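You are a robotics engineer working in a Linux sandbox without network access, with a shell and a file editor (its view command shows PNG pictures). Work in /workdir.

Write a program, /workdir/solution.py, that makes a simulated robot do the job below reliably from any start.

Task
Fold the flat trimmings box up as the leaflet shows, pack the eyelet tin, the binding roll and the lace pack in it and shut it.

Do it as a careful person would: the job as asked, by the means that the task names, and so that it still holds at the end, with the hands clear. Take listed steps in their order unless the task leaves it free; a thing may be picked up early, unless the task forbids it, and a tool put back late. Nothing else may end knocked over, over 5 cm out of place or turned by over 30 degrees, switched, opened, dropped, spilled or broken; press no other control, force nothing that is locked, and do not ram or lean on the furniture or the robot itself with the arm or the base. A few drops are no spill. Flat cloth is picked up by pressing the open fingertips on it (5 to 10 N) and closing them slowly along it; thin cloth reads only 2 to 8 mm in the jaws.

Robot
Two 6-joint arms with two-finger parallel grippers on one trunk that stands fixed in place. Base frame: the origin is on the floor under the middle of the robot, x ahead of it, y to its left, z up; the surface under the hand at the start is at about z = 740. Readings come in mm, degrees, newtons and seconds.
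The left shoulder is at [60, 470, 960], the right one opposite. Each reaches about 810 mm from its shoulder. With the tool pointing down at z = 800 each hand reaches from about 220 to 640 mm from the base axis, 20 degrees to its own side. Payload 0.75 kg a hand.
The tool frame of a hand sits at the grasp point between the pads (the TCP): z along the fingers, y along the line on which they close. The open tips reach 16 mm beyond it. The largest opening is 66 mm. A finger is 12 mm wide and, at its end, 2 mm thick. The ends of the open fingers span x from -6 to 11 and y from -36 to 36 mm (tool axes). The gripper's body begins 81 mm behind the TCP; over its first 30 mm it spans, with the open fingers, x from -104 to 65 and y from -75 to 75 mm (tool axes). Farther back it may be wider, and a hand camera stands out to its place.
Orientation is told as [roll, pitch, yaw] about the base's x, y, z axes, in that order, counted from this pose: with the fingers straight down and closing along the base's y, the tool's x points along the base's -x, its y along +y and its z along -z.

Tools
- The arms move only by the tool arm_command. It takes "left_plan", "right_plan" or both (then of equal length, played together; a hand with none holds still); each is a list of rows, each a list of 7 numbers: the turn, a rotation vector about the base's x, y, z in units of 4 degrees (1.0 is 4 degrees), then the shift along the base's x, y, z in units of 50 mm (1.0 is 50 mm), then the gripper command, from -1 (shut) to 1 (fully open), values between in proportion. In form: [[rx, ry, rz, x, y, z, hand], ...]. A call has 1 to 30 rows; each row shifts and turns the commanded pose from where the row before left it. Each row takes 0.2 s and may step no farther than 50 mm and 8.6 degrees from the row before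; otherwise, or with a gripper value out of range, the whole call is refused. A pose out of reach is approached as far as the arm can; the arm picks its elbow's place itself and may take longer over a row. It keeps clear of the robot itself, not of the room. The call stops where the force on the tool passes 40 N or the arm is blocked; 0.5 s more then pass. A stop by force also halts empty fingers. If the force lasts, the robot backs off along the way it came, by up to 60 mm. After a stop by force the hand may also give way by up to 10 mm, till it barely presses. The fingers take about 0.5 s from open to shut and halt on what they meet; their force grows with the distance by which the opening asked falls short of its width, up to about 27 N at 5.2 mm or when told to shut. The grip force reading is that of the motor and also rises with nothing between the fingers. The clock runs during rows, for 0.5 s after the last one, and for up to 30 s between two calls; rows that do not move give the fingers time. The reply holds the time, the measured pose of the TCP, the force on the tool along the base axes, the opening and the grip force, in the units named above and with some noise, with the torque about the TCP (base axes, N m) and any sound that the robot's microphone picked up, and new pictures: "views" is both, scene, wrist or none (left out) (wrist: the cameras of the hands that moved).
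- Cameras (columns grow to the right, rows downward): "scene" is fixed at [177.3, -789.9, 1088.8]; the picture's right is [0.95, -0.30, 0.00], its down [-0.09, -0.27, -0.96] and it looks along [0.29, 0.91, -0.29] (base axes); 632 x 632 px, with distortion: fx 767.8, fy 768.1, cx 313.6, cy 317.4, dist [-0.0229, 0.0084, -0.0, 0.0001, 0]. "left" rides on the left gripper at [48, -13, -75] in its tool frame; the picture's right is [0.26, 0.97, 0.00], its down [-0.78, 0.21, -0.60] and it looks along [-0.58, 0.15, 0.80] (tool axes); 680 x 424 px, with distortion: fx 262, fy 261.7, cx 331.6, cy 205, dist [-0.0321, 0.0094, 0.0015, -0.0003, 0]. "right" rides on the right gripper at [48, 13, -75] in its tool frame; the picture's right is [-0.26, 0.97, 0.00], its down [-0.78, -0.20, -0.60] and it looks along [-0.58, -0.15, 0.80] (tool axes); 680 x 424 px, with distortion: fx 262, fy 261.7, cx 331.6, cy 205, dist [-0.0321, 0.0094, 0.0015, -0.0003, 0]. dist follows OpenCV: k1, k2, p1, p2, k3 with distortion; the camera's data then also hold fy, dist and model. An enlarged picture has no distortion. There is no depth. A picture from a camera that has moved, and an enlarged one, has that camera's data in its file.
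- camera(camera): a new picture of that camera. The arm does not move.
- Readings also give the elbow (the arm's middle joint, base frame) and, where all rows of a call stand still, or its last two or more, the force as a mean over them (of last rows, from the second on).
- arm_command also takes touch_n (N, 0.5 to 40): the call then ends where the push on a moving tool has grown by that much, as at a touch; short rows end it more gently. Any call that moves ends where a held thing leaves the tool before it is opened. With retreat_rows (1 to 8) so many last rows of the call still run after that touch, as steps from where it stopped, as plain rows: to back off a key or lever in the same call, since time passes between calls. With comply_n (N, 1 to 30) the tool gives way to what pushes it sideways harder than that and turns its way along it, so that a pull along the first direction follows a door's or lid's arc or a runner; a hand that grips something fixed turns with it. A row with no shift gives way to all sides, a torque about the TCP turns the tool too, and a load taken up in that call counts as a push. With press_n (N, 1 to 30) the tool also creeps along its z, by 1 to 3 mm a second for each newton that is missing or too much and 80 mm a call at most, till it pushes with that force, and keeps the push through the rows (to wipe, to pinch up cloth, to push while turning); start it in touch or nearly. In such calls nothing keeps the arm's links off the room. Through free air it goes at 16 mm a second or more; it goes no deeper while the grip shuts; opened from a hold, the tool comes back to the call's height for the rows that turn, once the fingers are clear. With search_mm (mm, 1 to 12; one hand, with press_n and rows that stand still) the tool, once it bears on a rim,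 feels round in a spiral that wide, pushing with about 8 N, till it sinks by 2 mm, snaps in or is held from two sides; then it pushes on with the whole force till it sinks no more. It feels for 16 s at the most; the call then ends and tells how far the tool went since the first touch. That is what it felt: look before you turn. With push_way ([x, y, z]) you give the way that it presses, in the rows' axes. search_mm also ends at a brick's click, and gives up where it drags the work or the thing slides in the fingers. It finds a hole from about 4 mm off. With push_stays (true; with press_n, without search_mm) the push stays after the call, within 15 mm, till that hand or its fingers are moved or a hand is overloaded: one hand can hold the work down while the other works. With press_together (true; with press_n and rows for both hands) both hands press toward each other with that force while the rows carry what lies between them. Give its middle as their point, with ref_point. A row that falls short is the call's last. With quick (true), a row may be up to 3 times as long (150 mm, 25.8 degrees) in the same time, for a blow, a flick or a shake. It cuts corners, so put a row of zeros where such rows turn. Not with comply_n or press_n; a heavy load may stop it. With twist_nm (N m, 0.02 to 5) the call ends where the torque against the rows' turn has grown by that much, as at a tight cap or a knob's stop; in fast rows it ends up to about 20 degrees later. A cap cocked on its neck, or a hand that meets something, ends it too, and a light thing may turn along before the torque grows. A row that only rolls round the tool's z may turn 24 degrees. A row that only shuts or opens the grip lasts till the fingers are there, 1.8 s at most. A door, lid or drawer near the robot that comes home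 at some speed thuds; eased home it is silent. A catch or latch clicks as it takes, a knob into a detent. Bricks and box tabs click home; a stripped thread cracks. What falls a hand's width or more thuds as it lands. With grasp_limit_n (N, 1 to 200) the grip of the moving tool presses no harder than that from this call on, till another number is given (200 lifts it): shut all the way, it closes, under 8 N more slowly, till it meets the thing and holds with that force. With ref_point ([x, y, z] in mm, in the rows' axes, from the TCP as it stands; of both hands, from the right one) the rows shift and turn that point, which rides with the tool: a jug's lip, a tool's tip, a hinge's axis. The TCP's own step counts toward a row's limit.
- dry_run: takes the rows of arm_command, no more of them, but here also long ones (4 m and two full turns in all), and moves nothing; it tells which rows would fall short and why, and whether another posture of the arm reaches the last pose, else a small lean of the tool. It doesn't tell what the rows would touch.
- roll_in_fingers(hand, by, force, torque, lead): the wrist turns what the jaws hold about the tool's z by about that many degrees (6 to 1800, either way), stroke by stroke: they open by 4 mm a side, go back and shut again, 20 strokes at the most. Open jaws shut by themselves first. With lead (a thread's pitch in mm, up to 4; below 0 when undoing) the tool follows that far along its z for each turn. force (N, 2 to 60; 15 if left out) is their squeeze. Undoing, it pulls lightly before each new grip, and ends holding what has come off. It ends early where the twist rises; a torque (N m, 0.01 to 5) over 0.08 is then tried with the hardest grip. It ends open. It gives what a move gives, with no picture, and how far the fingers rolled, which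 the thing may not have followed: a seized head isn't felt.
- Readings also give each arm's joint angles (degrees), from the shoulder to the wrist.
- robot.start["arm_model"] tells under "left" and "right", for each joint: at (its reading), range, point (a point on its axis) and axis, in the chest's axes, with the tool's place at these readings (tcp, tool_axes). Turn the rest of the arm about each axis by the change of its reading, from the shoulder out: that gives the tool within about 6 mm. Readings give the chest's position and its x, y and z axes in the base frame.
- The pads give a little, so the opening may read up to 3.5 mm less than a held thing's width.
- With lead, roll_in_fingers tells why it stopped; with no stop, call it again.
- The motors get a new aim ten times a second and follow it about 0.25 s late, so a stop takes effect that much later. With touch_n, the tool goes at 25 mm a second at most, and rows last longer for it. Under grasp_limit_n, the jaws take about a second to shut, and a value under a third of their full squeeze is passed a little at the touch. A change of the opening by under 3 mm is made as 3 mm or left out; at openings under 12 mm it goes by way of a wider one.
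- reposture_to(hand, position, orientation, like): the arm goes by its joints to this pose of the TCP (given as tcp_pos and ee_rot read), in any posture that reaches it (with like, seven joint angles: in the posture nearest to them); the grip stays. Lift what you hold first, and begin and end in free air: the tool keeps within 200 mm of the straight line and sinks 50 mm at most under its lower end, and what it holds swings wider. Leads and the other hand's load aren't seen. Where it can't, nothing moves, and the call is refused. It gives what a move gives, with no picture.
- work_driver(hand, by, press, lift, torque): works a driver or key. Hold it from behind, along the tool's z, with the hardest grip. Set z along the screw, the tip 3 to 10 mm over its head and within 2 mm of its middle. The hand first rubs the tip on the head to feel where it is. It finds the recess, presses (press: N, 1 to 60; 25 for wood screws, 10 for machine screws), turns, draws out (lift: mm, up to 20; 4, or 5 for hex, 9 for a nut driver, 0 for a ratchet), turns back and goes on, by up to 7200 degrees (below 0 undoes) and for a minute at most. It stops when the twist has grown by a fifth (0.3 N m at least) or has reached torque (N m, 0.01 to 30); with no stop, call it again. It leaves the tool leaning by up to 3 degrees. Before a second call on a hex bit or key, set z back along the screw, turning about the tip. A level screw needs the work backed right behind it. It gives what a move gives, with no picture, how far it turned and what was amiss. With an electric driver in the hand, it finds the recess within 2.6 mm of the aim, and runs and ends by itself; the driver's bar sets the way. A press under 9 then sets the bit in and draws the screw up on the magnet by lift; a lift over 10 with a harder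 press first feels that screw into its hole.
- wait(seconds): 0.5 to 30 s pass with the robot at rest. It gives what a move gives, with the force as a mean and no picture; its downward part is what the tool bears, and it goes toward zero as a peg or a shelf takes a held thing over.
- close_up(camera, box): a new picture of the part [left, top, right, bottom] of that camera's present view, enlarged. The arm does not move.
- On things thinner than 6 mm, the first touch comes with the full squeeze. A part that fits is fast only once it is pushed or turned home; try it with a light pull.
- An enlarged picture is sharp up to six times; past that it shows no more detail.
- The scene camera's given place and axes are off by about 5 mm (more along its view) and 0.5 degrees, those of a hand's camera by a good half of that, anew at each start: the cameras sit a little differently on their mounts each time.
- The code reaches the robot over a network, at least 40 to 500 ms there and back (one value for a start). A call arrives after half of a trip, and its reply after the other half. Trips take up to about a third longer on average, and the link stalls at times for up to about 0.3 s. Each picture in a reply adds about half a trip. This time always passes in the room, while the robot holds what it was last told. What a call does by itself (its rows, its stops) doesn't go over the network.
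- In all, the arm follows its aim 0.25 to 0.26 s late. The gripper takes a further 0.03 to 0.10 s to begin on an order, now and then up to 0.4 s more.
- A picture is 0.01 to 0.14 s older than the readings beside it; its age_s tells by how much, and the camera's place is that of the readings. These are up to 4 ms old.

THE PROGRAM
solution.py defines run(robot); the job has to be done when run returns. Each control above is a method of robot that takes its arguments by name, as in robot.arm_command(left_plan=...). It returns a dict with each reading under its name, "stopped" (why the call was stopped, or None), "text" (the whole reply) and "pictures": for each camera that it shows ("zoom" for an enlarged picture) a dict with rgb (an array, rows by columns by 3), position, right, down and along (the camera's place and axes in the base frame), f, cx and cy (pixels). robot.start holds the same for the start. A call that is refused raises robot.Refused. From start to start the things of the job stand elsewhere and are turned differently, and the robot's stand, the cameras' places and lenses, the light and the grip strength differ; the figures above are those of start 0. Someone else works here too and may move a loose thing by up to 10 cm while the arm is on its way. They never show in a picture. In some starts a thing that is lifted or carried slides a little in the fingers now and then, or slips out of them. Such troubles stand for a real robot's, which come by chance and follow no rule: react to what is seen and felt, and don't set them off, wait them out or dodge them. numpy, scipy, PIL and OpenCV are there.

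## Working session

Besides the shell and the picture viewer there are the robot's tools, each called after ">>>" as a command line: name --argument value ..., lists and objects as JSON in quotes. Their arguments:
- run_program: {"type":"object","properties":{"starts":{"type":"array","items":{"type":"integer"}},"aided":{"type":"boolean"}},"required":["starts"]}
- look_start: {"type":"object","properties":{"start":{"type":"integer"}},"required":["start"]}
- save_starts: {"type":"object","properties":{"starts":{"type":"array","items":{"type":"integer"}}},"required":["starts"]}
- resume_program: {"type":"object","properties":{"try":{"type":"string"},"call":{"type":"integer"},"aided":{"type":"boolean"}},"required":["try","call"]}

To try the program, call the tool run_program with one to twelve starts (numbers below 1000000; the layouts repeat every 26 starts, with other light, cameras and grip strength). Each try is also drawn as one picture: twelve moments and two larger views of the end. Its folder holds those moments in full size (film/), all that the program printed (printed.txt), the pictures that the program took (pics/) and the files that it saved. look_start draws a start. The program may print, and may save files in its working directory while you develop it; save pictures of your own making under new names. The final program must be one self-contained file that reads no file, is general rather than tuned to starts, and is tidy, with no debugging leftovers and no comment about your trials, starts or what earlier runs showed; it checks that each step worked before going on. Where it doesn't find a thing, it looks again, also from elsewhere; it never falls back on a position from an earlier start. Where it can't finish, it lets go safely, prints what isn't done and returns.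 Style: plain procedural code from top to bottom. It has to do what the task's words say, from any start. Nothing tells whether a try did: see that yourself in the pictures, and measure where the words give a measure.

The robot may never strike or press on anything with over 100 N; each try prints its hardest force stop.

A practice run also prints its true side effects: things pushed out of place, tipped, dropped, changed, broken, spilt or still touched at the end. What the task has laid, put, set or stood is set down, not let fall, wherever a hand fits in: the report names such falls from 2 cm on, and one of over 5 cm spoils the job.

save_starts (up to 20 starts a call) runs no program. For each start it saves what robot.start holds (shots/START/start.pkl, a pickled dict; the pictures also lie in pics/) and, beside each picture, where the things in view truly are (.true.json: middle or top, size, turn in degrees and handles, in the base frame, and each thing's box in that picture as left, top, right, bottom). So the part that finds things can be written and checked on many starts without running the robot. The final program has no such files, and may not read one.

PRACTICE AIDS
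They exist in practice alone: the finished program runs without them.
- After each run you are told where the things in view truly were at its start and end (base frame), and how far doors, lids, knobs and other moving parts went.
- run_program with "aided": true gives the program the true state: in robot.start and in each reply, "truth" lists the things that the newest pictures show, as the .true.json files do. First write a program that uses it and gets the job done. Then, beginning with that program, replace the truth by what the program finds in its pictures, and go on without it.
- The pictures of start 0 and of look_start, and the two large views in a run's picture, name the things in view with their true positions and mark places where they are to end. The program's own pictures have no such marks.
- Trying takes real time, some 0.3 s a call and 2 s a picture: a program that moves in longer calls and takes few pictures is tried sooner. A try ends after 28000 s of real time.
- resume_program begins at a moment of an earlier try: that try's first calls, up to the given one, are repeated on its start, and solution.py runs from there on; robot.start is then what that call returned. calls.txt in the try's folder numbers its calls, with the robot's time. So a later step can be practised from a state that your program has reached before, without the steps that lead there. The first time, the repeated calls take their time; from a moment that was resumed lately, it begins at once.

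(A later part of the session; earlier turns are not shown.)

```bash
cd /workdir/dev && ls -la && wc -l p*.py && cat build.sh && cat x3.py
```

```text
total 584
drwxr-xr-x 2 agent agent  4096 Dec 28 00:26 .
drwxr-xr-x 9 agent agent  4096 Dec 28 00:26 ..
-rw-r--r-- 1 agent agent  1935 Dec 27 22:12 allsteps.py
-rwxr-xr-x 1 agent agent   598 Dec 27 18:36 build.sh
-rw-r--r-- 1 agent agent   730 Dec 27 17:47 c1.py
-rw-r--r-- 1 agent agent   930 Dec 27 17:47 c2.py
-rw-r--r-- 1 agent agent  1618 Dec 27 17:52 c3.py
-rw-r--r-- 1 agent agent  1033 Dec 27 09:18 e1.py
-rw-r--r-- 1 agent agent   700 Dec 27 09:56 e10.py
-rw-r--r-- 1 agent agent  1177 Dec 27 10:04 e11.py
-rw-r--r-- 1 agent agent  1011 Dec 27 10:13 e12.py
-rw-r--r-- 1 agent agent  1199 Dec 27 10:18 e13.py
-rw-r--r-- 1 agent agent  1882 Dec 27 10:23 e14.py
-rw-r--r-- 1 agent agent   851 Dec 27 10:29 e15.py
-rw-r--r-- 1 agent agent   766 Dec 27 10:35 e16.py
-rw-r--r-- 1 agent agent   859 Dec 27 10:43 e17.py
-rw-r--r-- 1 agent agent  1057 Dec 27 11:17 e18.py
-rw-r--r-- 1 agent agent   812 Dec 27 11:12 e19.py
-rw-r--r-- 1 agent agent   917 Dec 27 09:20 e2.py
-rw-r--r-- 1 agent agent   844 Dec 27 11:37 e20.py
-rw-r--r-- 1 agent agent   387 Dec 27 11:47 e21.py
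-rw-r--r-- 1 agent agent   340 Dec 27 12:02 e22.py
-rw-r--r-- 1 agent agent   906 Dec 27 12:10 e23.py
-rw-r--r-- 1 agent agent   268 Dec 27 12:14 e24.py
-rw-r--r-- 1 agent agent  1168 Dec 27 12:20 e25.py
-rw-r--r-- 1 agent agent  1304 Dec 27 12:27 e26.py
-rw-r--r-- 1 agent agent   219 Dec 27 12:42 e27.py
-rw-r--r-- 1 agent agent  1504 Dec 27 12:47 e28.py
-rw-r--r-- 1 agent agent   727 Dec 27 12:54 e29.py
-rw-r--r-- 1 agent agent  1364 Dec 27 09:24 e3.py
-rw-r--r-- 1 agent agent   261 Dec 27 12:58 e30.py
-rw-r--r-- 1 agent agent   557 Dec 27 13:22 e31.py
-rw-r--r-- 1 agent agent   339 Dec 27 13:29 e32.py
-rw-r--r-- 1 agent agent  1687 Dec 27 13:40 e33.py
-rw-r--r-- 1 agent agent  1782 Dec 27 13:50 e34.py
-rw-r--r-- 1 agent agent  1752 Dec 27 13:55 e35.py
-rw-r--r-- 1 agent agent   890 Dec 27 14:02 e36.py
-rw-r--r-- 1 agent agent   809 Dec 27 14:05 e37.py
-rw-r--r-- 1 agent agent   496 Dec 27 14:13 e38.py
-rw-r--r-- 1 agent agent   298 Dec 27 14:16 e39.py
-rw-r--r-- 1 agent agent  1243 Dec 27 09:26 e4.py
-rw-r--r-- 1 agent agent  1461 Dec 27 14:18 e40.py
-rw-r--r-- 1 agent agent  1570 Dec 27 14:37 e41.py
-rw-r--r-- 1 agent agent  1184 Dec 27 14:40 e42.py
-rw-r--r-- 1 agent agent  1340 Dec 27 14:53 e43.py
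-rw-r--r-- 1 agent agent   516 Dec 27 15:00 e44.py
-rw-r--r-- 1 agent agent   410 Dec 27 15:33 e45.py
-rw-r--r-- 1 agent agent  1513 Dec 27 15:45 e46.py
-rw-r--r-- 1 agent agent   512 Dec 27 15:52 e47.py
-rw-r--r-- 1 agent agent   491 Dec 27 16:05 e48.py
-rw-r--r-- 1 agent agent   365 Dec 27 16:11 e49.py
-rw-r--r-- 1 agent agent  1710 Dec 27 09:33 e5.py
-rw-r--r-- 1 agent agent   590 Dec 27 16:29 e50.py
-rw-r--r-- 1 agent agent   122 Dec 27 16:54 e51.py
-rw-r--r-- 1 agent agent   771 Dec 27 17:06 e52.py
-rw-r--r-- 1 agent agent  1138 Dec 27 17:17 e53.py
-rw-r--r-- 1 agent agent  1050 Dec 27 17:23 e54.py
-rw-r--r-- 1 agent agent   621 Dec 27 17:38 e55.py
-rw-r--r-- 1 agent agent  1272 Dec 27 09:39 e6.py
-rw-r--r-- 1 agent agent  1086 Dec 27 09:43 e7.py
-rw-r--r-- 1 agent agent   958 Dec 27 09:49 e8.py
-rw-r--r-- 1 agent agent   888 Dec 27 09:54 e9.py
-rw-r--r-- 1 agent agent  2558 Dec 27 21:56 fake.py
-rw-r--r-- 1 agent agent  3507 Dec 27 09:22 fit0.py
-rw-r--r-- 1 agent agent   647 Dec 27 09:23 kin0.py
-rw-r--r-- 1 agent agent   216 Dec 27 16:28 lg.sh
-rw-r--r-- 1 agent agent  2333 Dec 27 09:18 lib0.py
-rw-r--r-- 1 agent agent  4887 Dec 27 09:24 lib1.py
-rw-r--r-- 1 agent agent  7922 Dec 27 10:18 lib2.py
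-rw-r--r-- 1 agent agent 12019 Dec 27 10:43 lib3.py
-rw-r--r-- 1 agent agent 17761 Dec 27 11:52 lib4.py
-rw-r--r-- 1 agent agent 27523 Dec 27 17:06 lib5.py
-rw-r--r-- 1 agent agent   596 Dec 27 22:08 lv.py
-rw-r--r-- 1 agent agent   608 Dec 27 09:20 mont.py
-rw-r--r-- 1 agent agent  1307 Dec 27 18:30 off.py
-rw-r--r-- 1 agent agent 13327 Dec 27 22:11 p1_core.py
-rw-r--r-- 1 agent agent  9138 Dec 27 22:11 p2_box.py
-rw-r--r-- 1 agent agent 17010 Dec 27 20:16 p3_vision.py
-rw-r--r-- 1 agent agent  7332 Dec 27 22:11 p4_look.py
-rw-r--r-- 1 agent agent 24588 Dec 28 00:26 p5_fold.py
-rw-r--r-- 1 agent agent  8799 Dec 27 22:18 p6_pack.py
-rw-r--r-- 1 agent agent  8008 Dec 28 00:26 p7_run.py
-rw-r--r-- 1 agent agent  5372 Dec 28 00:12 p9_dev.py
-rw-r--r-- 1 agent agent   705 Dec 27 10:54 ped.py
-rw-r--r-- 1 agent agent  1473 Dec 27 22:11 scan.py
-rw-r--r-- 1 agent agent   981 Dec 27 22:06 scan2.py
-rw-r--r-- 1 agent agent   915 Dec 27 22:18 scan3.py
-rw-r--r-- 1 agent agent  1567 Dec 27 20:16 st.py
-rw-r--r-- 1 agent agent  1727 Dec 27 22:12 steps.py
-rw-r--r-- 1 agent agent   773 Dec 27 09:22 t1.py
-rw-r--r-- 1 agent agent  1486 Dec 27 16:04 t10.py
-rw-r--r-- 1 agent agent   882 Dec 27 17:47 t11.py
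-rw-r--r-- 1 agent agent  1974 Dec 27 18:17 t12.py
-rw-r--r-- 1 agent agent  1058 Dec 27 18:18 t13.py
-rw-r--r-- 1 agent agent  1032 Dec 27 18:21 t14.py
-rw-r--r-- 1 agent agent  1103 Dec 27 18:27 t15.py
-rw-r--r-- 1 agent agent   996 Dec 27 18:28 t16.py
-rw-r--r-- 1 agent agent   912 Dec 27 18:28 t17.py
-rw-r--r-- 1 agent agent   798 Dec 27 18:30 t18.py
-rw-r--r-- 1 agent agent  1898 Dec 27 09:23 t2.py
-rw-r--r-- 1 agent agent  1483 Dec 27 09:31 t3.py
-rw-r--r-- 1 agent agent   868 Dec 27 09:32 t4.py
-rw-r--r-- 1 agent agent  1192 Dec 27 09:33 t5.py
-rw-r--r-- 1 agent agent  1402 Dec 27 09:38 t6.py
-rw-r--r-- 1 agent agent  1535 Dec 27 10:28 t7.py
-rw-r--r-- 1 agent agent   304 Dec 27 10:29 t8.py
-rw-r--r-- 1 agent agent  1004 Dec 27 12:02 t9.py
-rw-r--r-- 1 agent agent   738 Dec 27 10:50 top.py
-rw-r--r-- 1 agent agent  1184 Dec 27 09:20 vis0.py
-rw-r--r-- 1 agent agent  2190 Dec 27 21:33 x1.py
-rw-r--r-- 1 agent agent   584 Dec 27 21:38 x2.py
-rw-r--r-- 1 agent agent   105 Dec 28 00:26 x3.py
  356 p1_core.py
  204 p2_box.py
  338 p3_vision.py
  161 p4_look.py
  517 p5_fold.py
  182 p6_pack.py
  199 p7_run.py
   73 p9_dev.py
   12 ped.py
 2042 total
#!/bin/bash
# usage: build.sh [final] | build.sh 'python lines appended'
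cd /workdir/dev
if [ "$1" = final ]; then
  for f in p1_core p2_box p3_vision p4_look p5_fold p6_pack p7_run; do grep -v '#dev$' $f.py; printf '\n\n'; done | python3 -c "import sys,re; s=sys.stdin.read(); print(re.sub(r'\n{4,}','\n\n\n',s).rstrip())" > ../solution.py
else
  for f in p1_core p2_box p3_vision p4_look p5_fold p6_pack p7_run p9_dev; do cat $f.py; printf '\n\n'; done > ../solution.py
  printf '%s\n' "$@" >> ../solution.py
fi
python3 -m py_compile ../solution.py && rm -rf ../__pycache__; wc -l ../solution.py
RESUME=[("094_start14",384,3),("094_start2",640,7),("094_start4",353,3),("094_start7",672,7)]; VERBOSE=2
```

```bash
cd /workdir/dev && cat p5_fold.py
```

```text
# ---------------------------------------------------------------- holding and shifting the box

def lid_hand():
    return HANDS[S.mirror < 0]


def front_hand():
    return HANDS[S.mirror > 0]


def holding_pose(h, p, roll=90):
    R = reaching(h, p, roll * SIDE[h])
    return p + corner_rise(R) * UP, R


def hold(h, u, v, roll=90, force=19):
    """Presses the shut fingertips on a spot of card that lies on the table."""
    p, R = holding_pose(h, at(u, v, CARD), roll)
    travel(h, p + 25 * UP, R, 0)
    move(h, (p,), pushing(-force * UP), step=6)


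def lift_off(*hands):
    go({h: [(pose(h)[0], None, None, ZERO), (pose(h)[0] + 25 * UP,)] for h in hands}, step=8)


def pinch_wall(h, p, R, force=0):
    """Takes an upright wall between the fingers and pushes it down with that force."""
    travel(h, p + 45 * UP, R, 44)
    settle(h)
    move(h, (p,), step=8)
    move(h, fingers(0), STAY, STAY, pushing(-force * UP), grasp_limit_n=200)
    if not 1 < opening(h) < 13:
        raise Trouble("the wall was missed")


def release_wall(h):
    move(h, (pose(h)[0], None, None, ZERO), fingers(36), STAY, (pose(h)[0] + 50 * UP,), step=12)


def hold_for(h, spots, options, poses, purpose=None):
    """Holds the box down with the other hand so that this one has room for its poses, and tells the option chosen."""
    def score(option, spot):
        holder = holding_pose(OTHER[h], at(*spot[:2], CARD), spot[2])
        other = balls(OTHER[h], *holder, 0)
        return min(room(OTHER[h], *holder, other=NOBODY), room_along(h, poses(*option), other))

    option, spot = choose([(option, spot) for option in options for spot in spots], score, 4, purpose)
    note("hold_for", option, spot)  #dev
    hold(OTHER[h], *spot)
    return option


FOR_FAR, FOR_NEAR, FOR_LID, FOR_PACKING = range(4)
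STATION = {FAR: FOR_FAR, NEAR: FOR_NEAR}


def stations():
    """The places of the box at which the hands reach its far half, its near half, the lid's flaps and its inside well."""
    places = (398, -22, 24), (max(440, S.front + 135), -55, 20), (max(475, S.front + 216), -50, 33), (420, -25, 30)
    return [np.array([x, y * S.mirror, 90 + (yaw - 90) * S.mirror]) for x, y, yaw in places]


def shift_to(place):
    shift = place - S.est["box"]
    return np.r_[shift[:2], wrap(shift[2])]


def lies_at(place, slack=1):
    return (abs(shift_to(place)) < slack * np.array([8, 14, 4])).all()


def carried(p, shift):
    """Where a point of the box comes to when the box is shifted and turned."""
    return at(0, 0) + np.r_[shift[:2], 0] + rz(shift[2]) @ (p - at(0, 0))


def drag_blank(place):
    """Slides the flat blank to a place with a fingertip of each hand; they go a little farther, as the card lags behind."""
    shift, lid, front = shift_to(place), lid_hand(), front_hand()
    goal, shift = S.est["box"] + shift, shift + np.clip(0.3 * shift, [-12, -25, -10], [12, 25, 10])

    def score(lid_spot, front_spot):
        worst = 99
        for t in (0, 0.5, 1):
            a, b = holding_pose(lid, carried(at(*lid_spot, CARD), t * shift)), holding_pose(front, carried(at(*front_spot, CARD), t * shift))
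            worst = min(worst, room(lid, *a, other=balls(front, *b, 0)), room(front, *b, other=balls(lid, *a, 0)),
                        (min(a[0][0], b[0][0]) - S.front - 15) / 3)
        return worst

    spots = dict(zip((lid, front), choose([((u, v), (w, -100)) for u, v in ((60, 150), (60, 200), (20, 170), (100, 180), (113, 90))
                                           for w in (0, 40, -40, 70)], score)))
    for h in spots:
        hold(h, *spots[h], force=13)
    start = {h: pose(h)[0] for h in HANDS}
    count = int(max(norm(carried(start[h], shift) - start[h]) for h in HANDS) / 12) + 1
    push = {h: 3 * unit(carried(start[h], shift / 10) - start[h]) for h in HANDS}
    for k in range(1, count + 6):
        aim = {h: carried(start[h], shift * min(k / count, 1)) for h in HANDS}
        go({h: [(aim[h], holding_pose(h, aim[h])[1], 0, push[h] - 13 * UP)] for h in HANDS}, step=6)
        lag = {h: (aim[h] - pose(h)[0]) * [1, 1, 0] for h in HANDS}
        line = unit(aim["left"] - aim["right"])
        stretch = (lag["left"] - lag["right"]) @ line / 2 * line
        if k >= count and max(norm(lag[h] - SIDE[h] * stretch) for h in HANDS) < 3:
            break
        for h in HANDS:
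            force = (push[h] + 0.6 * np.linalg.solve(softness(h), lag[h] - SIDE[h] * stretch)) * [1, 1, 0]
            push[h] = force * min(1, 8 / norm(force))
    lift_off(*HANDS)
    S.est["box"] = goal


def slide_by_wall(place):
    """Slides the box to a place by its front wall or, till that is made, by its far side."""
    shift = shift_to(place)
    if "front wall" in S.fixed:
        h, p, e, t = front_hand(), at(0, -65.7, 25), way(0, -1), way(-1, 0)
    else:
        h, p, e, t = lid_hand(), at(91.5, 25, 20), way(1, 0), way(0, 1)
    R, = choose([(grip(e, 0, t, along, flip),) for along in (20, 25, 15, 30, 10, 35, 40) for flip in (1, -1)],
                lambda R: room_along(h, [(p, R, 30), (carried(p, shift), rz(shift[2]) @ R, 30)]), 6)
    pinch_wall(h, p, R)
    p, count = np.r_[pose(h)[0][:2], p[2]], int(max(norm(shift[:2]) / 15, abs(shift[2]) / 5)) + 1
    move(h, *[(carried(p, shift * t), rz(shift[2] * t) @ R) for t in np.linspace(0, 1, count + 1)], step=10, swivel=3)
    settle(h)
    S.est["box"] = S.est["box"] + shift
    release_wall(h)


# ---------------------------------------------------------------- folding

def hinge_of(name, aside=0):
    """A point on the hinge of a panel that lies flat, the panel's outward direction and that of its hinge."""
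    panel = PANELS[name]
    along = abs(panel.out[[1, 0, 2]])
    return at(*(panel.hinge + aside * along)[:2]), way(*panel.out), way(*along)


def lift_edge(h, hinge, e, t, along, flip, width, tilt):
    """Starts a crease: one fingertip stands behind it while the other takes the panel's edge and rolls it up.

    The jaws are never asked to close so far that the standing fingertip could slide onto the panel."""
    inset = min(12, 58 - width)
    gap = width + inset + 7

    def about(c, lean, span, asked=None):
        R = grip(e, lean, t, along, flip)
        return between(c, R, -e, span), R, asked

    c = hinge - inset * e + (CARD + 6 * sin(along)) * UP
    high = c + (gap * sin(7) - CARD) * UP
    travel(h, *about(high + 22 * UP, 7, gap, gap))
    move(h, about(high + 5 * UP, 7, gap), step=5)
    settle(h)
    move(h, about(high, 7, gap), pushing(-10 * UP), STAY, STAY, step=3)
    table = finger(h, e)[2]
    move(h, about(c, 2.6, gap), about(c, -2, gap), pushing(-21 * UP), STAY, swivel=2.5)
    c = finger(h, -e)
    level = -2 + np.degrees((finger(h, e)[2] - table) / gap)
    move(h, about(c, level, gap), STAY, swivel=2.5)
    move(h, *[about(c + 0.6 * max(0, d - 7) * e, level + 0.04 * d, gap - min(d, 7 + 0.6 * (d - 7)), gap - d) for d in (3.5, 7, 10.5)],
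         STAY, STAY)
    move(h, pushing(-21 * UP - 3 * e), fingers(width - 2), STAY, STAY, grasp_limit_n=13)
    note("lift", h, along, flip, "table", table - TABLE - 6 * sin(along), "level", level, "edge", (finger(h, e) - hinge) @ e - width, "behind", opening(h) - width)  #dev
    c, behind = finger(h, -e), np.clip(opening(h) - width, 0, 15)
    move(h, *[about(c, lean, behind * cos(lean) + np.sqrt(width**2 - (behind * sin(lean)) ** 2)) for lean in np.linspace(0, -tilt, 7)[1:]],
         STAY, swivel=2.5)
    note("gap", opening(h) - width, S.reply[h + "_gripper_force"])  #dev
    c, gap = finger(h, -e), opening(h) + 8
    move(h, about(c, -tilt, gap, gap), pushing(ZERO), about(c + 15 * swing(-e, 50), -tilt, gap), grasp_limit_n=200)


def start_crease(name, aside, hands):
    hinge, e, t = hinge_of(name, aside)
    width = PANELS[name].width

    def score(option):
        h, s, along, flip = option
        return room_along(h, [(hinge + 15 * e + z * UP, grip(e, lean, s * t, along, flip), width + 15)
                              for lean, z in ((7, 28), (0, 3), (-18, 9), (-36, 16))])

    options = [((h, s, along, flip),) for along in (0, 10, 20, 25, 30) for h in hands for s in (1, -1) for flip in (1, -1)]
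    (h, s, along, flip), = choose(options, score, 6, "start " + name)
    lift_edge(h, hinge, e, s * t, along, flip, width, 36)
    S.est = folded(S.est, {name: 16})


def bend_over(name, aside, h, spots, top):
    """Gets a fingertip under a raised panel and bends it over to the angle top, from where it springs back."""
    hinge, e, t = hinge_of(name, aside)
    width, gap = PANELS[name].width, 30

    def sweep(a, R):
        n, corner = swing(e, a + 90), 6 * abs(R[2, 0])
        radius = width - np.interp(a, [0, 30, 60], [6, 7, 11])
        return between(hinge + radius * swing(e, a) + CARD / 2 * (UP - n) + corner * abs(n[2]) * UP, R, e, gap), R, n

    def low(r, z, R):
        return between(hinge + (width + r) * e + (z + 6 * abs(R[2, 0])) * UP, R, e, gap)

    def poses(s, along, flip):
        R = grip(e, 24, s * t, along, flip)
        return [(low(25, 5, R), R, gap)] + [(*sweep(a, R)[:2], gap) for a in (10, 90, top)]

    s, along, flip = hold_for(h, spots, [(s, along, flip) for along in (0, 10, 20, 25, 30, 35) for s in (1, -1) for flip in (1, -1)], poses)
    R, first = grip(e, 24, s * t, along, flip), max(8, angle(name) - 22)
    if first > 12:
        travel(h, sweep(first, R)[0] - 40 * R[:, 2], R, gap)
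        move(h, sweep(first, R)[:2], step=8)
    else:
        travel(h, low(25, 14, R), R, gap, height=810)
        move(h, (low(19, 5, R),), step=3)
        glide(h, low(7, 3, R))
        glide(h, low(-5, 3, R))
    push = crank(h, lambda a: sweep(a, R), [first, *[a for a in (18, 30, 45, 60, 75, 90, 105, 118, 130, 140, 150) if first < a < top - 6], top - 5])
    for force in np.arange(push, 19, 1.5):
        p, _, n = sweep(top + 2, R)
        move(h, (p, R, None, force * n), STAY)
        d = finger(h, e) - hinge - (CARD / 2 + 6 * abs(R[2, 0] * n[2])) * UP
        reached = azimuth([d @ e, d[2]]) + np.degrees(CARD / 2 / norm([d @ e, d[2]]))
        if reached > top:
            break
    note("bent", name, push, force, reached)  #dev
    call("wait", seconds=3)
    rest = 0.62 * (top - 7)
    move(h, *[(*sweep(a, R)[:2], None, ZERO) for a in np.linspace(top - 15, rest - 16, 5)], (sweep(rest - 16, R)[0] + 40 * UP,), step=8)
    S.est = folded(S.est, {name: rest})
    park(h)
    lift_off(OTHER[h])


# The corners of the shut fingertips, and the ways in which the fingers' edges run from them.
SHUT_TIP = np.array([(6 * x, 2 * y, 0) for x in (1, -1) for y in (1, -1)])
SHUT_EDGES = np.array([(0.15 * x, 0.28 * y, -1) for x in (1, -1) for y in (1, -1)])


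def fold_ear(s, end):
    """Swings an ear round behind its wall with the shut fingertips, while the other hand holds the box."""
    name, top = WHICH[s] + ("back ear" if end > 0 else "front ear"), 149
    h, out, inward = lid_hand() if end > 0 else front_hand(), way(0, end), way(-s, 0)
    first = min(angle(name), 60) - 16

    def sweep(a, R):
        n = cos(a) * inward - sin(a) * out
        corners, edges = SHUT_TIP @ R.T, SHUT_EDGES @ R.T
        standoff = CARD / 2 + (np.r_[corners, corners + edges * 23 / edges[:, 2:]] @ n).max()
        return at(91.5 * s, 65.7 * end, 15) + (38 if end > 0 else 44) * (cos(a) * out + sin(a) * inward) - standoff * n, R, n

    def poses(along, lean, flip):
        R = grip(out, lean, -inward, along, flip)
        return [(sweep(first, R)[0] - 40 * R[:, 2], R)] + [sweep(a, R)[:2] for a in (first, 0, 45, 90, 120, top)]

    if end > 0:
        options = [(along, lean, flip) for along, lean in ((20, 15), (20, 20), (17, 20), (25, 15), (14, 23)) for flip in (1, -1)]
        along, lean, flip = hold_for(h, [(-10, -45, 90), (20, -45, 90)], options, poses, name)
    else:
        def score(option, holder):
            pinch = at(91.5 * s, 36, 20), grip(way(s, 0), 0, way(0, 1), *holder)
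            other = balls(OTHER[h], *pinch, 3)
            return min(room(OTHER[h], *pinch, 44, NOBODY), room_along(h, poses(*option), other))

        options = [(along, lean, flip) for along in (20, 10, 0, -10, -20, -25, -30, -35) for lean in (15, 8) for flip in (1, -1)]
        holders = [(along, flip) for along in ((0, 10, 20) if s == NEAR else (15, 25)) for flip in (1, -1)]
        (along, lean, flip), holder = choose([(option, holder) for option in options for holder in holders], score, 2.5, name)
        note("ear", along, lean, flip, holder)  #dev
        pinch_wall(OTHER[h], at(91.5 * s, 36, 20), grip(way(s, 0), 0, way(0, 1), *holder), 6)
        S.est["box"] = S.est["box"] + np.r_[way(in_box(pose(OTHER[h])[0])[0] - 91.5 * s, 0)[:2], 0]
    R = grip(out, lean, -inward, along, flip)
    travel(h, sweep(first, R)[0] - 40 * R[:, 2], R, 0)
    move(h, sweep(first, R)[:2], step=8)
    crank(h, lambda a: sweep(a, R), [*np.arange(first + 14, top - 5, 14), top, top], 0.3, 0.003, 4)
    call("wait", seconds=3)
    move(h, *[(*sweep(a, R)[:2], None, ZERO) for a in (120, 95, 70)], (sweep(70, R)[0] - 45 * R[:, 2],), step=8)
    S.est = folded(S.est, {name: 86})
    park(h)
    if end > 0:
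        lift_off(OTHER[h])
    else:
        release_wall(OTHER[h])


def start_wall_top():
    hinge, e, t = hinge_of("wall top", 14)
    lift_edge(front_hand(), hinge, e, -t, 20, 1, PANELS["wall top"].width + PANELS["inner wall"].width, 40)
    S.est = folded(S.est, {"wall top": 13})


# Angles of front wall, wall top and inner wall; how far from the edge the upper finger bears; lean; opening; push.
TOP_CREASE = [(0, 20, 28, 14, 45, 0, 1), (0, 22, 42, 29, 45, 0, 4), (0, 42, 40, 30, 45, 0, 8), (0, 65, 35, 27, 45, 0, 7)]
FRONT_ROLL = [(30, 40, 25, 26, 45, 0, 1), (55, 50, 30, 27, 45, 20, 2), (72, 65, 30, 26, 40, 36, 2), (85, 85, 28, 22, 35, 37, 3),
              (89, 92, 42, 17, 22, 37, 2), (89, 92, 55, 10, 8, 40, 1), (89, 92, 62, 3, 0, 42, 1)]
FRONT = ("front wall", "wall top", "inner wall")


def rolled(front, top, inner, inset, lean, gap, push):
    """The point of a path at which the upper finger bears on the inner wall as in a row of these tables."""
    e, total = way(0, -1), front + top + inner
    R, n = grip(e, lean, way(-1, 0), 25), -swing(e, total + 90)
    edge = at(0, -69, CARD / 2) + 43.1 * swing(e, front) + 6.7 * swing(e, front + top) + 41.2 * swing(e, total)
    c = (edge - inset * swing(e, max(total, 112 - lean)) + 1.8 * n + 2 * np.clip((200 - total) / 60, 0, 1) * e
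         + 6 * sin(25) * max(n[2], 0) * UP)
    return between(c, R, -e, gap), R, gap, -push * n


def crease_wall_top():
    """Holds the front wall flat and pushes the inner wall up close to its root, so that the wall top's crease must give way."""
    h, e = front_hand(), way(0, -1)
    rows = [(0, max(angle("wall top") + angle("inner wall"), 0), 0, 7, 45, 0, 0), *TOP_CREASE]
    hold(OTHER[h], 0, -92, force=22)
    p, R, gap, _ = rolled(*rows[0])
    travel(h, p + 14 * e + 15 * UP, R, gap, height=810)
    move(h, (p + 9 * e,), step=6)
    follow(h, [rolled(*keyframe(rows, k)) for k in np.arange(0, len(rows) - 0.4, 0.5)])
    move(h, (pose(h)[0], None, None, ZERO), (pose(h)[0] + 45 * e + 5 * UP,), step=8)
    S.est = folded(S.est, {"wall top": 40, "inner wall": 20})
    park(h)
    lift_off(OTHER[h])


def raise_front():
    """Lifts the front wall by the inner wall, far enough to break its crease."""
    h, e, first = front_hand(), way(0, -1), max(angle("front wall"), 0)
    bend = angle("wall top") + angle("inner wall")

    def lifted(front):
        total = min(bend + first + 0.65 * (front - first), 97)
        root = at(0, -69, CARD / 2) + 43.1 * swing(e, front) + 6.7 * swing(e, front + 0.6 * bend)
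        return root + 22 * swing(e, total), grip(e, 90 - total, way(-1, 0), 20)

    hold(OTHER[h], 0, 15, force=22)
    p, R = lifted(first)
    travel(h, p - 45 * R[:, 2], R, 34)
    move(h, (p,), step=8)
    move(h, fingers(0), STAY, STAY)
    if opening(h) < 1:
        raise Trouble("the inner wall was missed")
    for front in np.linspace(first, 55, 6)[1:]:  #dev
        move(h, (*lifted(front), None, 3 * swing(e, front + 90)), step=8); trace(h, front)  #dev
    move(h, *[(*lifted(front), None, 3 * swing(e, front + 90)) for front in np.linspace(first, 55, 6)[5:]], STAY, step=8)
    p, R = lifted(32)
    move(h, (p, R, None, ZERO), fingers(36), STAY, (p - 45 * R[:, 2],), step=12)
    S.est = folded(S.est, {"front wall": 30})
    park(h)
    lift_off(OTHER[h])


def roll_front():
    """Rolls the front wall over the ears and pinches the inner wall home till its tabs click."""
    h, e, t, along = front_hand(), way(0, -1), way(-1, 0), 25
    now = [angle(name) for name in FRONT]
    if sum(now) > 135:
        rows, approach = [(72, 98, 10, 14, 35, 46, 1), *FRONT_ROLL[3:]], [36 * e + 22 * UP, 30 * e + 8 * UP, 15 * e + 7 * UP]
    else:
        later = [row for row in FRONT_ROLL if sum(row[:3]) > sum(now) + 15]
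        rows, approach = [(*now, 26, 45, 0, 0), *later], [25 * e + 15 * UP, 12 * e]
    hold(OTHER[h], 0, 35, force=16)
    p, R, gap, _ = rolled(*rows[0])
    travel(h, p + approach[0], R, gap, height=810)
    move(h, *[(p + offset,) for offset in approach[1:]], step=6)
    follow(h, [rolled(*keyframe(rows, k)) for k in np.arange(0, len(rows) - 0.4, 0.5)])
    move(h, (at(0, -65.7, 9), grip(e, 0, t, along), 42, ZERO))
    for _ in range(4):
        move(h, fingers(0), *[STAY] * 7)
        trace(h, "pinch", S.clicks)  #dev
        if opening(h) < 10:
            seat_tabs(h)
            break
    move(h, fingers(max(30, opening(h) + 8)), STAY, (pose(h)[0] + 60 * UP,), step=10, grasp_limit_n=200)
    S.est = folded(S.est, dict(zip(FRONT, (89, 88, 92))))
    park(h)
    lift_off(OTHER[h])


def seat_tabs(h):
    """Strokes the inner wall down with a light pinch till its tabs click into the floor, and once more."""
    for stroke in range(4):
        p, locked = np.r_[pose(h)[0][:2], TABLE + 22], S.clicks
        move(h, fingers(13), (p,), step=5)
        move(h, fingers(0), STAY, STAY, grasp_limit_n=9)
        move(h, (p - 12 * UP, None, None, -19 * UP), STAY, STAY, pushing(ZERO), step=4)
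        trace(h, "dragged", S.clicks)  #dev
        if locked and stroke:
            break


def lid_point(back, lid, r, out=0):
    """A point so far along the lid and so far out from it, at these angles of back wall and lid."""
    e = way(0, 1)
    return at(0, 69, CARD / 2) + 43.1 * swing(e, back) + r * swing(e, back + lid) + out * swing(e, back + lid - 90)


def sideways_options(alongs):
    return [(s, along, flip) for along in alongs for s in (1, -1) for flip in (1, -1)]


def raise_back():
    """Lifts the lid by its flap to start the back wall's crease, then pushes it upright from behind."""
    h, e = lid_hand(), way(0, 1)

    def by_flap(back, s, along, flip):
        lean = 12 - back / 2
        return lid_point(back, min(back, 8), 128.1) + 14 * swing(e, 90 - lean), grip(e, lean, way(s, 0), along, flip)

    def from_behind(back, s, along, flip):
        lid = min(angle("lid") + (back - angle("back wall")) / 2, 10)
        inset = np.interp(back, [20, 60, 90], [26, 18, 10])
        return lid_point(back, lid, 128.1, 1.5) - inset * swing(e, max(67, back + lid)), grip(e, 45, way(s, 0), along, flip)

    hold(OTHER[h], 0, -30, force=18)
    if angle("back wall") < 14:
        option = choose(sideways_options((0, 10, 20)), lambda *x: room_along(h, [(*by_flap(back, *x), 34) for back in (0, 20, 40, 58)]), 6)
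        p, R = by_flap(0, *option)
        travel(h, p - 45 * R[:, 2], R, 34)
        move(h, (p,), step=8)
        move(h, fingers(0), STAY, STAY)
        if opening(h) < 1:
            raise Trouble("the flap was missed")
        move(h, *[(*by_flap(back, *option), None, 1.5 * swing(e, back)) for back in (5, 10, 20, 30, 40, 50, 58)], step=12)
        move(h, *[(*by_flap(back, *option), None, ZERO) for back in (40, 27)], step=12)
        p, R = by_flap(27, *option)
        move(h, fingers(40), STAY, (p - 45 * R[:, 2],), step=12)
        S.est = folded(S.est, {"back wall": 20})
    else:
        first = angle("back wall")
        option = choose(sideways_options((0, 10, 20, 25)), lambda *x: room_along(h, [from_behind(back, *x) for back in (first, 65, 90)]), 6)
        p, R = from_behind(first, *option)
        travel(h, p + 35 * e, R, 0)
        move(h, (p,), *[from_behind(back, *option) for back in np.linspace(first, 92, 6)[1:]], STAY, STAY, step=8)
        move(h, *[from_behind(back, *option) for back in (80, 65, 50)], (from_behind(50, *option)[0] + 35 * e,), step=12)
        S.est = folded(S.est, {"back wall": 42})
    park(h)
    lift_off(OTHER[h])


# Angles of back wall and lid; how far along the lid the upper finger bears; lean.
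LID_SWING = [(70, 6, 100, 45), (85, 10, 70, 45), (90, 18, 50, 45), (90, 35, 50, 42), (90, 52, 56, 34), (90, 66, 58, 30)]


def shut_lid():
    """Brings the lid over with one hand, then tucks the flap in and presses the lid down with the other."""
    h, front, e = lid_hand(), front_hand(), way(0, 1)

    def round_corner(back, lid, r, lean, s, along, flip):
        R, total = grip(e, lean, way(s, 0), along, flip), back + lid
        c = (lid_point(back, lid, 128.1, 1.5) - (128.1 - r) * swing(e, max(67, total)) + 6 * sin(along) * max(-cos(total), 0) * UP
             + 2 * np.clip((135 - total) / 45, 0, 1) * swing(e, total - 90))
        return between(c, R, -e, 65), R, 65

    now = angle("back wall"), angle("lid")
    rows = [(*now, 105, 45)] + [(back, max(lid, now[1]), *rest) for back, lid, *rest in LID_SWING if back > now[0] + 3 or lid > now[1] + 8]
    R, = choose([(grip(way(-1, 0), lean, -e, along, flip),) for along in (50, 45) for lean in (0, 10, 20) for flip in (1, -1)],
                lambda R: room(front, at(0, -60, 50), R))
    p = at(0, -60, 46 + corner_rise(R))
    travel(front, p + 15 * UP, R, 0)
    settle(front)
    move(front, (p,), pushing(-15 * UP), step=5)
    option = choose([(1, 20, -1)] + sideways_options((0, 10, 20, 25)), lambda *x: room_along(h, [round_corner(*row, *x) for row in rows]), 6)
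    p, R, gap = round_corner(*rows[0], *option)
    travel(h, p + 35 * swing(e, sum(now) - 90), R, gap, height=880)
    move(h, (p,), step=8)
    for k in range(1, len(rows)):
        move(h, *[round_corner(*keyframe(rows, x), *option) for x in (k - 0.5, k)], step=8)
        settle(h, 1)
    move(h, pushing(-2 * UP))
    move(front, (pose(front)[0], None, None, ZERO), (pose(front)[0] + way(0, -50, 30),), step=8)
    S.est = folded(S.est, {"back wall": 90, "lid": 62})
    travel(front, *aimed(front, at(0, -20, 60), 170, 45, 280, 0), 66, height=860)
    if not fit_views([close_view(camera, box_points(), 25) for camera in (front, "scene")], ("lid", "flap")) or angle("lid") < 45:
        raise Trouble("the lid has not come over")
    tuck_flap(front)
    move(h, (S.goal[h][0] + way(0, 40, 40), None, None, ZERO), step=8)
    leave_lid(front)


def leave_lid(h):
    call("wait", seconds=3)
    move(h, pushing(ZERO), (pose(h)[0] + 50 * UP,), step=4)
    S.est = folded(S.est, {"back wall": 87, "lid": 93, "flap": 87})


def press_lid():
    """Presses a lid whose flap is tucked in down flush with the walls."""
    h = front_hand()
    p, R = holding_pose(h, at(0, -38, 45))
    travel(h, p + 45 * UP, R, 0)
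    move(h, (p, None, None, -3 * UP), step=4)
    settle(h)
    leave_lid(h)


def tuck_flap(h):
    """Cups the lid's front edge: the lower finger swings the flap in, the upper one takes the lid down and stays on it."""
    e, t, back, first = way(0, 1), way(-1, 0), angle("back wall"), angle("lid")
    along, gap = 20, 25
    R = grip(-e, 45, t, along)

    def cupped(lid, flap, r):
        total = back + lid + flap
        return between(lid_point(back, lid, 128.1) + r * swing(e, total) + 2.5 * swing(e, total - 90), R, -e, gap), R, swing(e, total + 90)

    p, _, n = cupped(first, angle("flap"), 24)
    travel(h, p - 25 * n, R, gap + 12, height=850)
    move(h, (p - 6 * n,), step=6)
    settle(h)
    push = crank(h, lambda flap: cupped(first, flap, np.interp(flap, [60, 105], [24, 21])), [*np.arange(angle("flap") + 8, 122, 12), 128], 0.5, 0.025, 6)
    for lid in np.linspace(first, 168 - back, 4)[1:]:
        p, _, n = cupped(lid, 124, 21)
        move(h, (p, R, gap, push * n - 1.5 * UP), step=4)
        trace(h, "down", lid)  #dev
    c = finger(h, e)
    for lean, gap in ((30, 29), (15, 37), (-3, 44)):
        R = grip(-e, lean, t, along)
        move(h, (between(c, R, e, gap), R, gap, -2 * UP), swivel=4)
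        trace(h, "off flap", lean)  #dev
    move(h, (between(np.r_[c[:2], TABLE + 47.5], R, e, gap),), STAY, step=3)
    settle(h)
    trace(h, "pressed")  #dev
```

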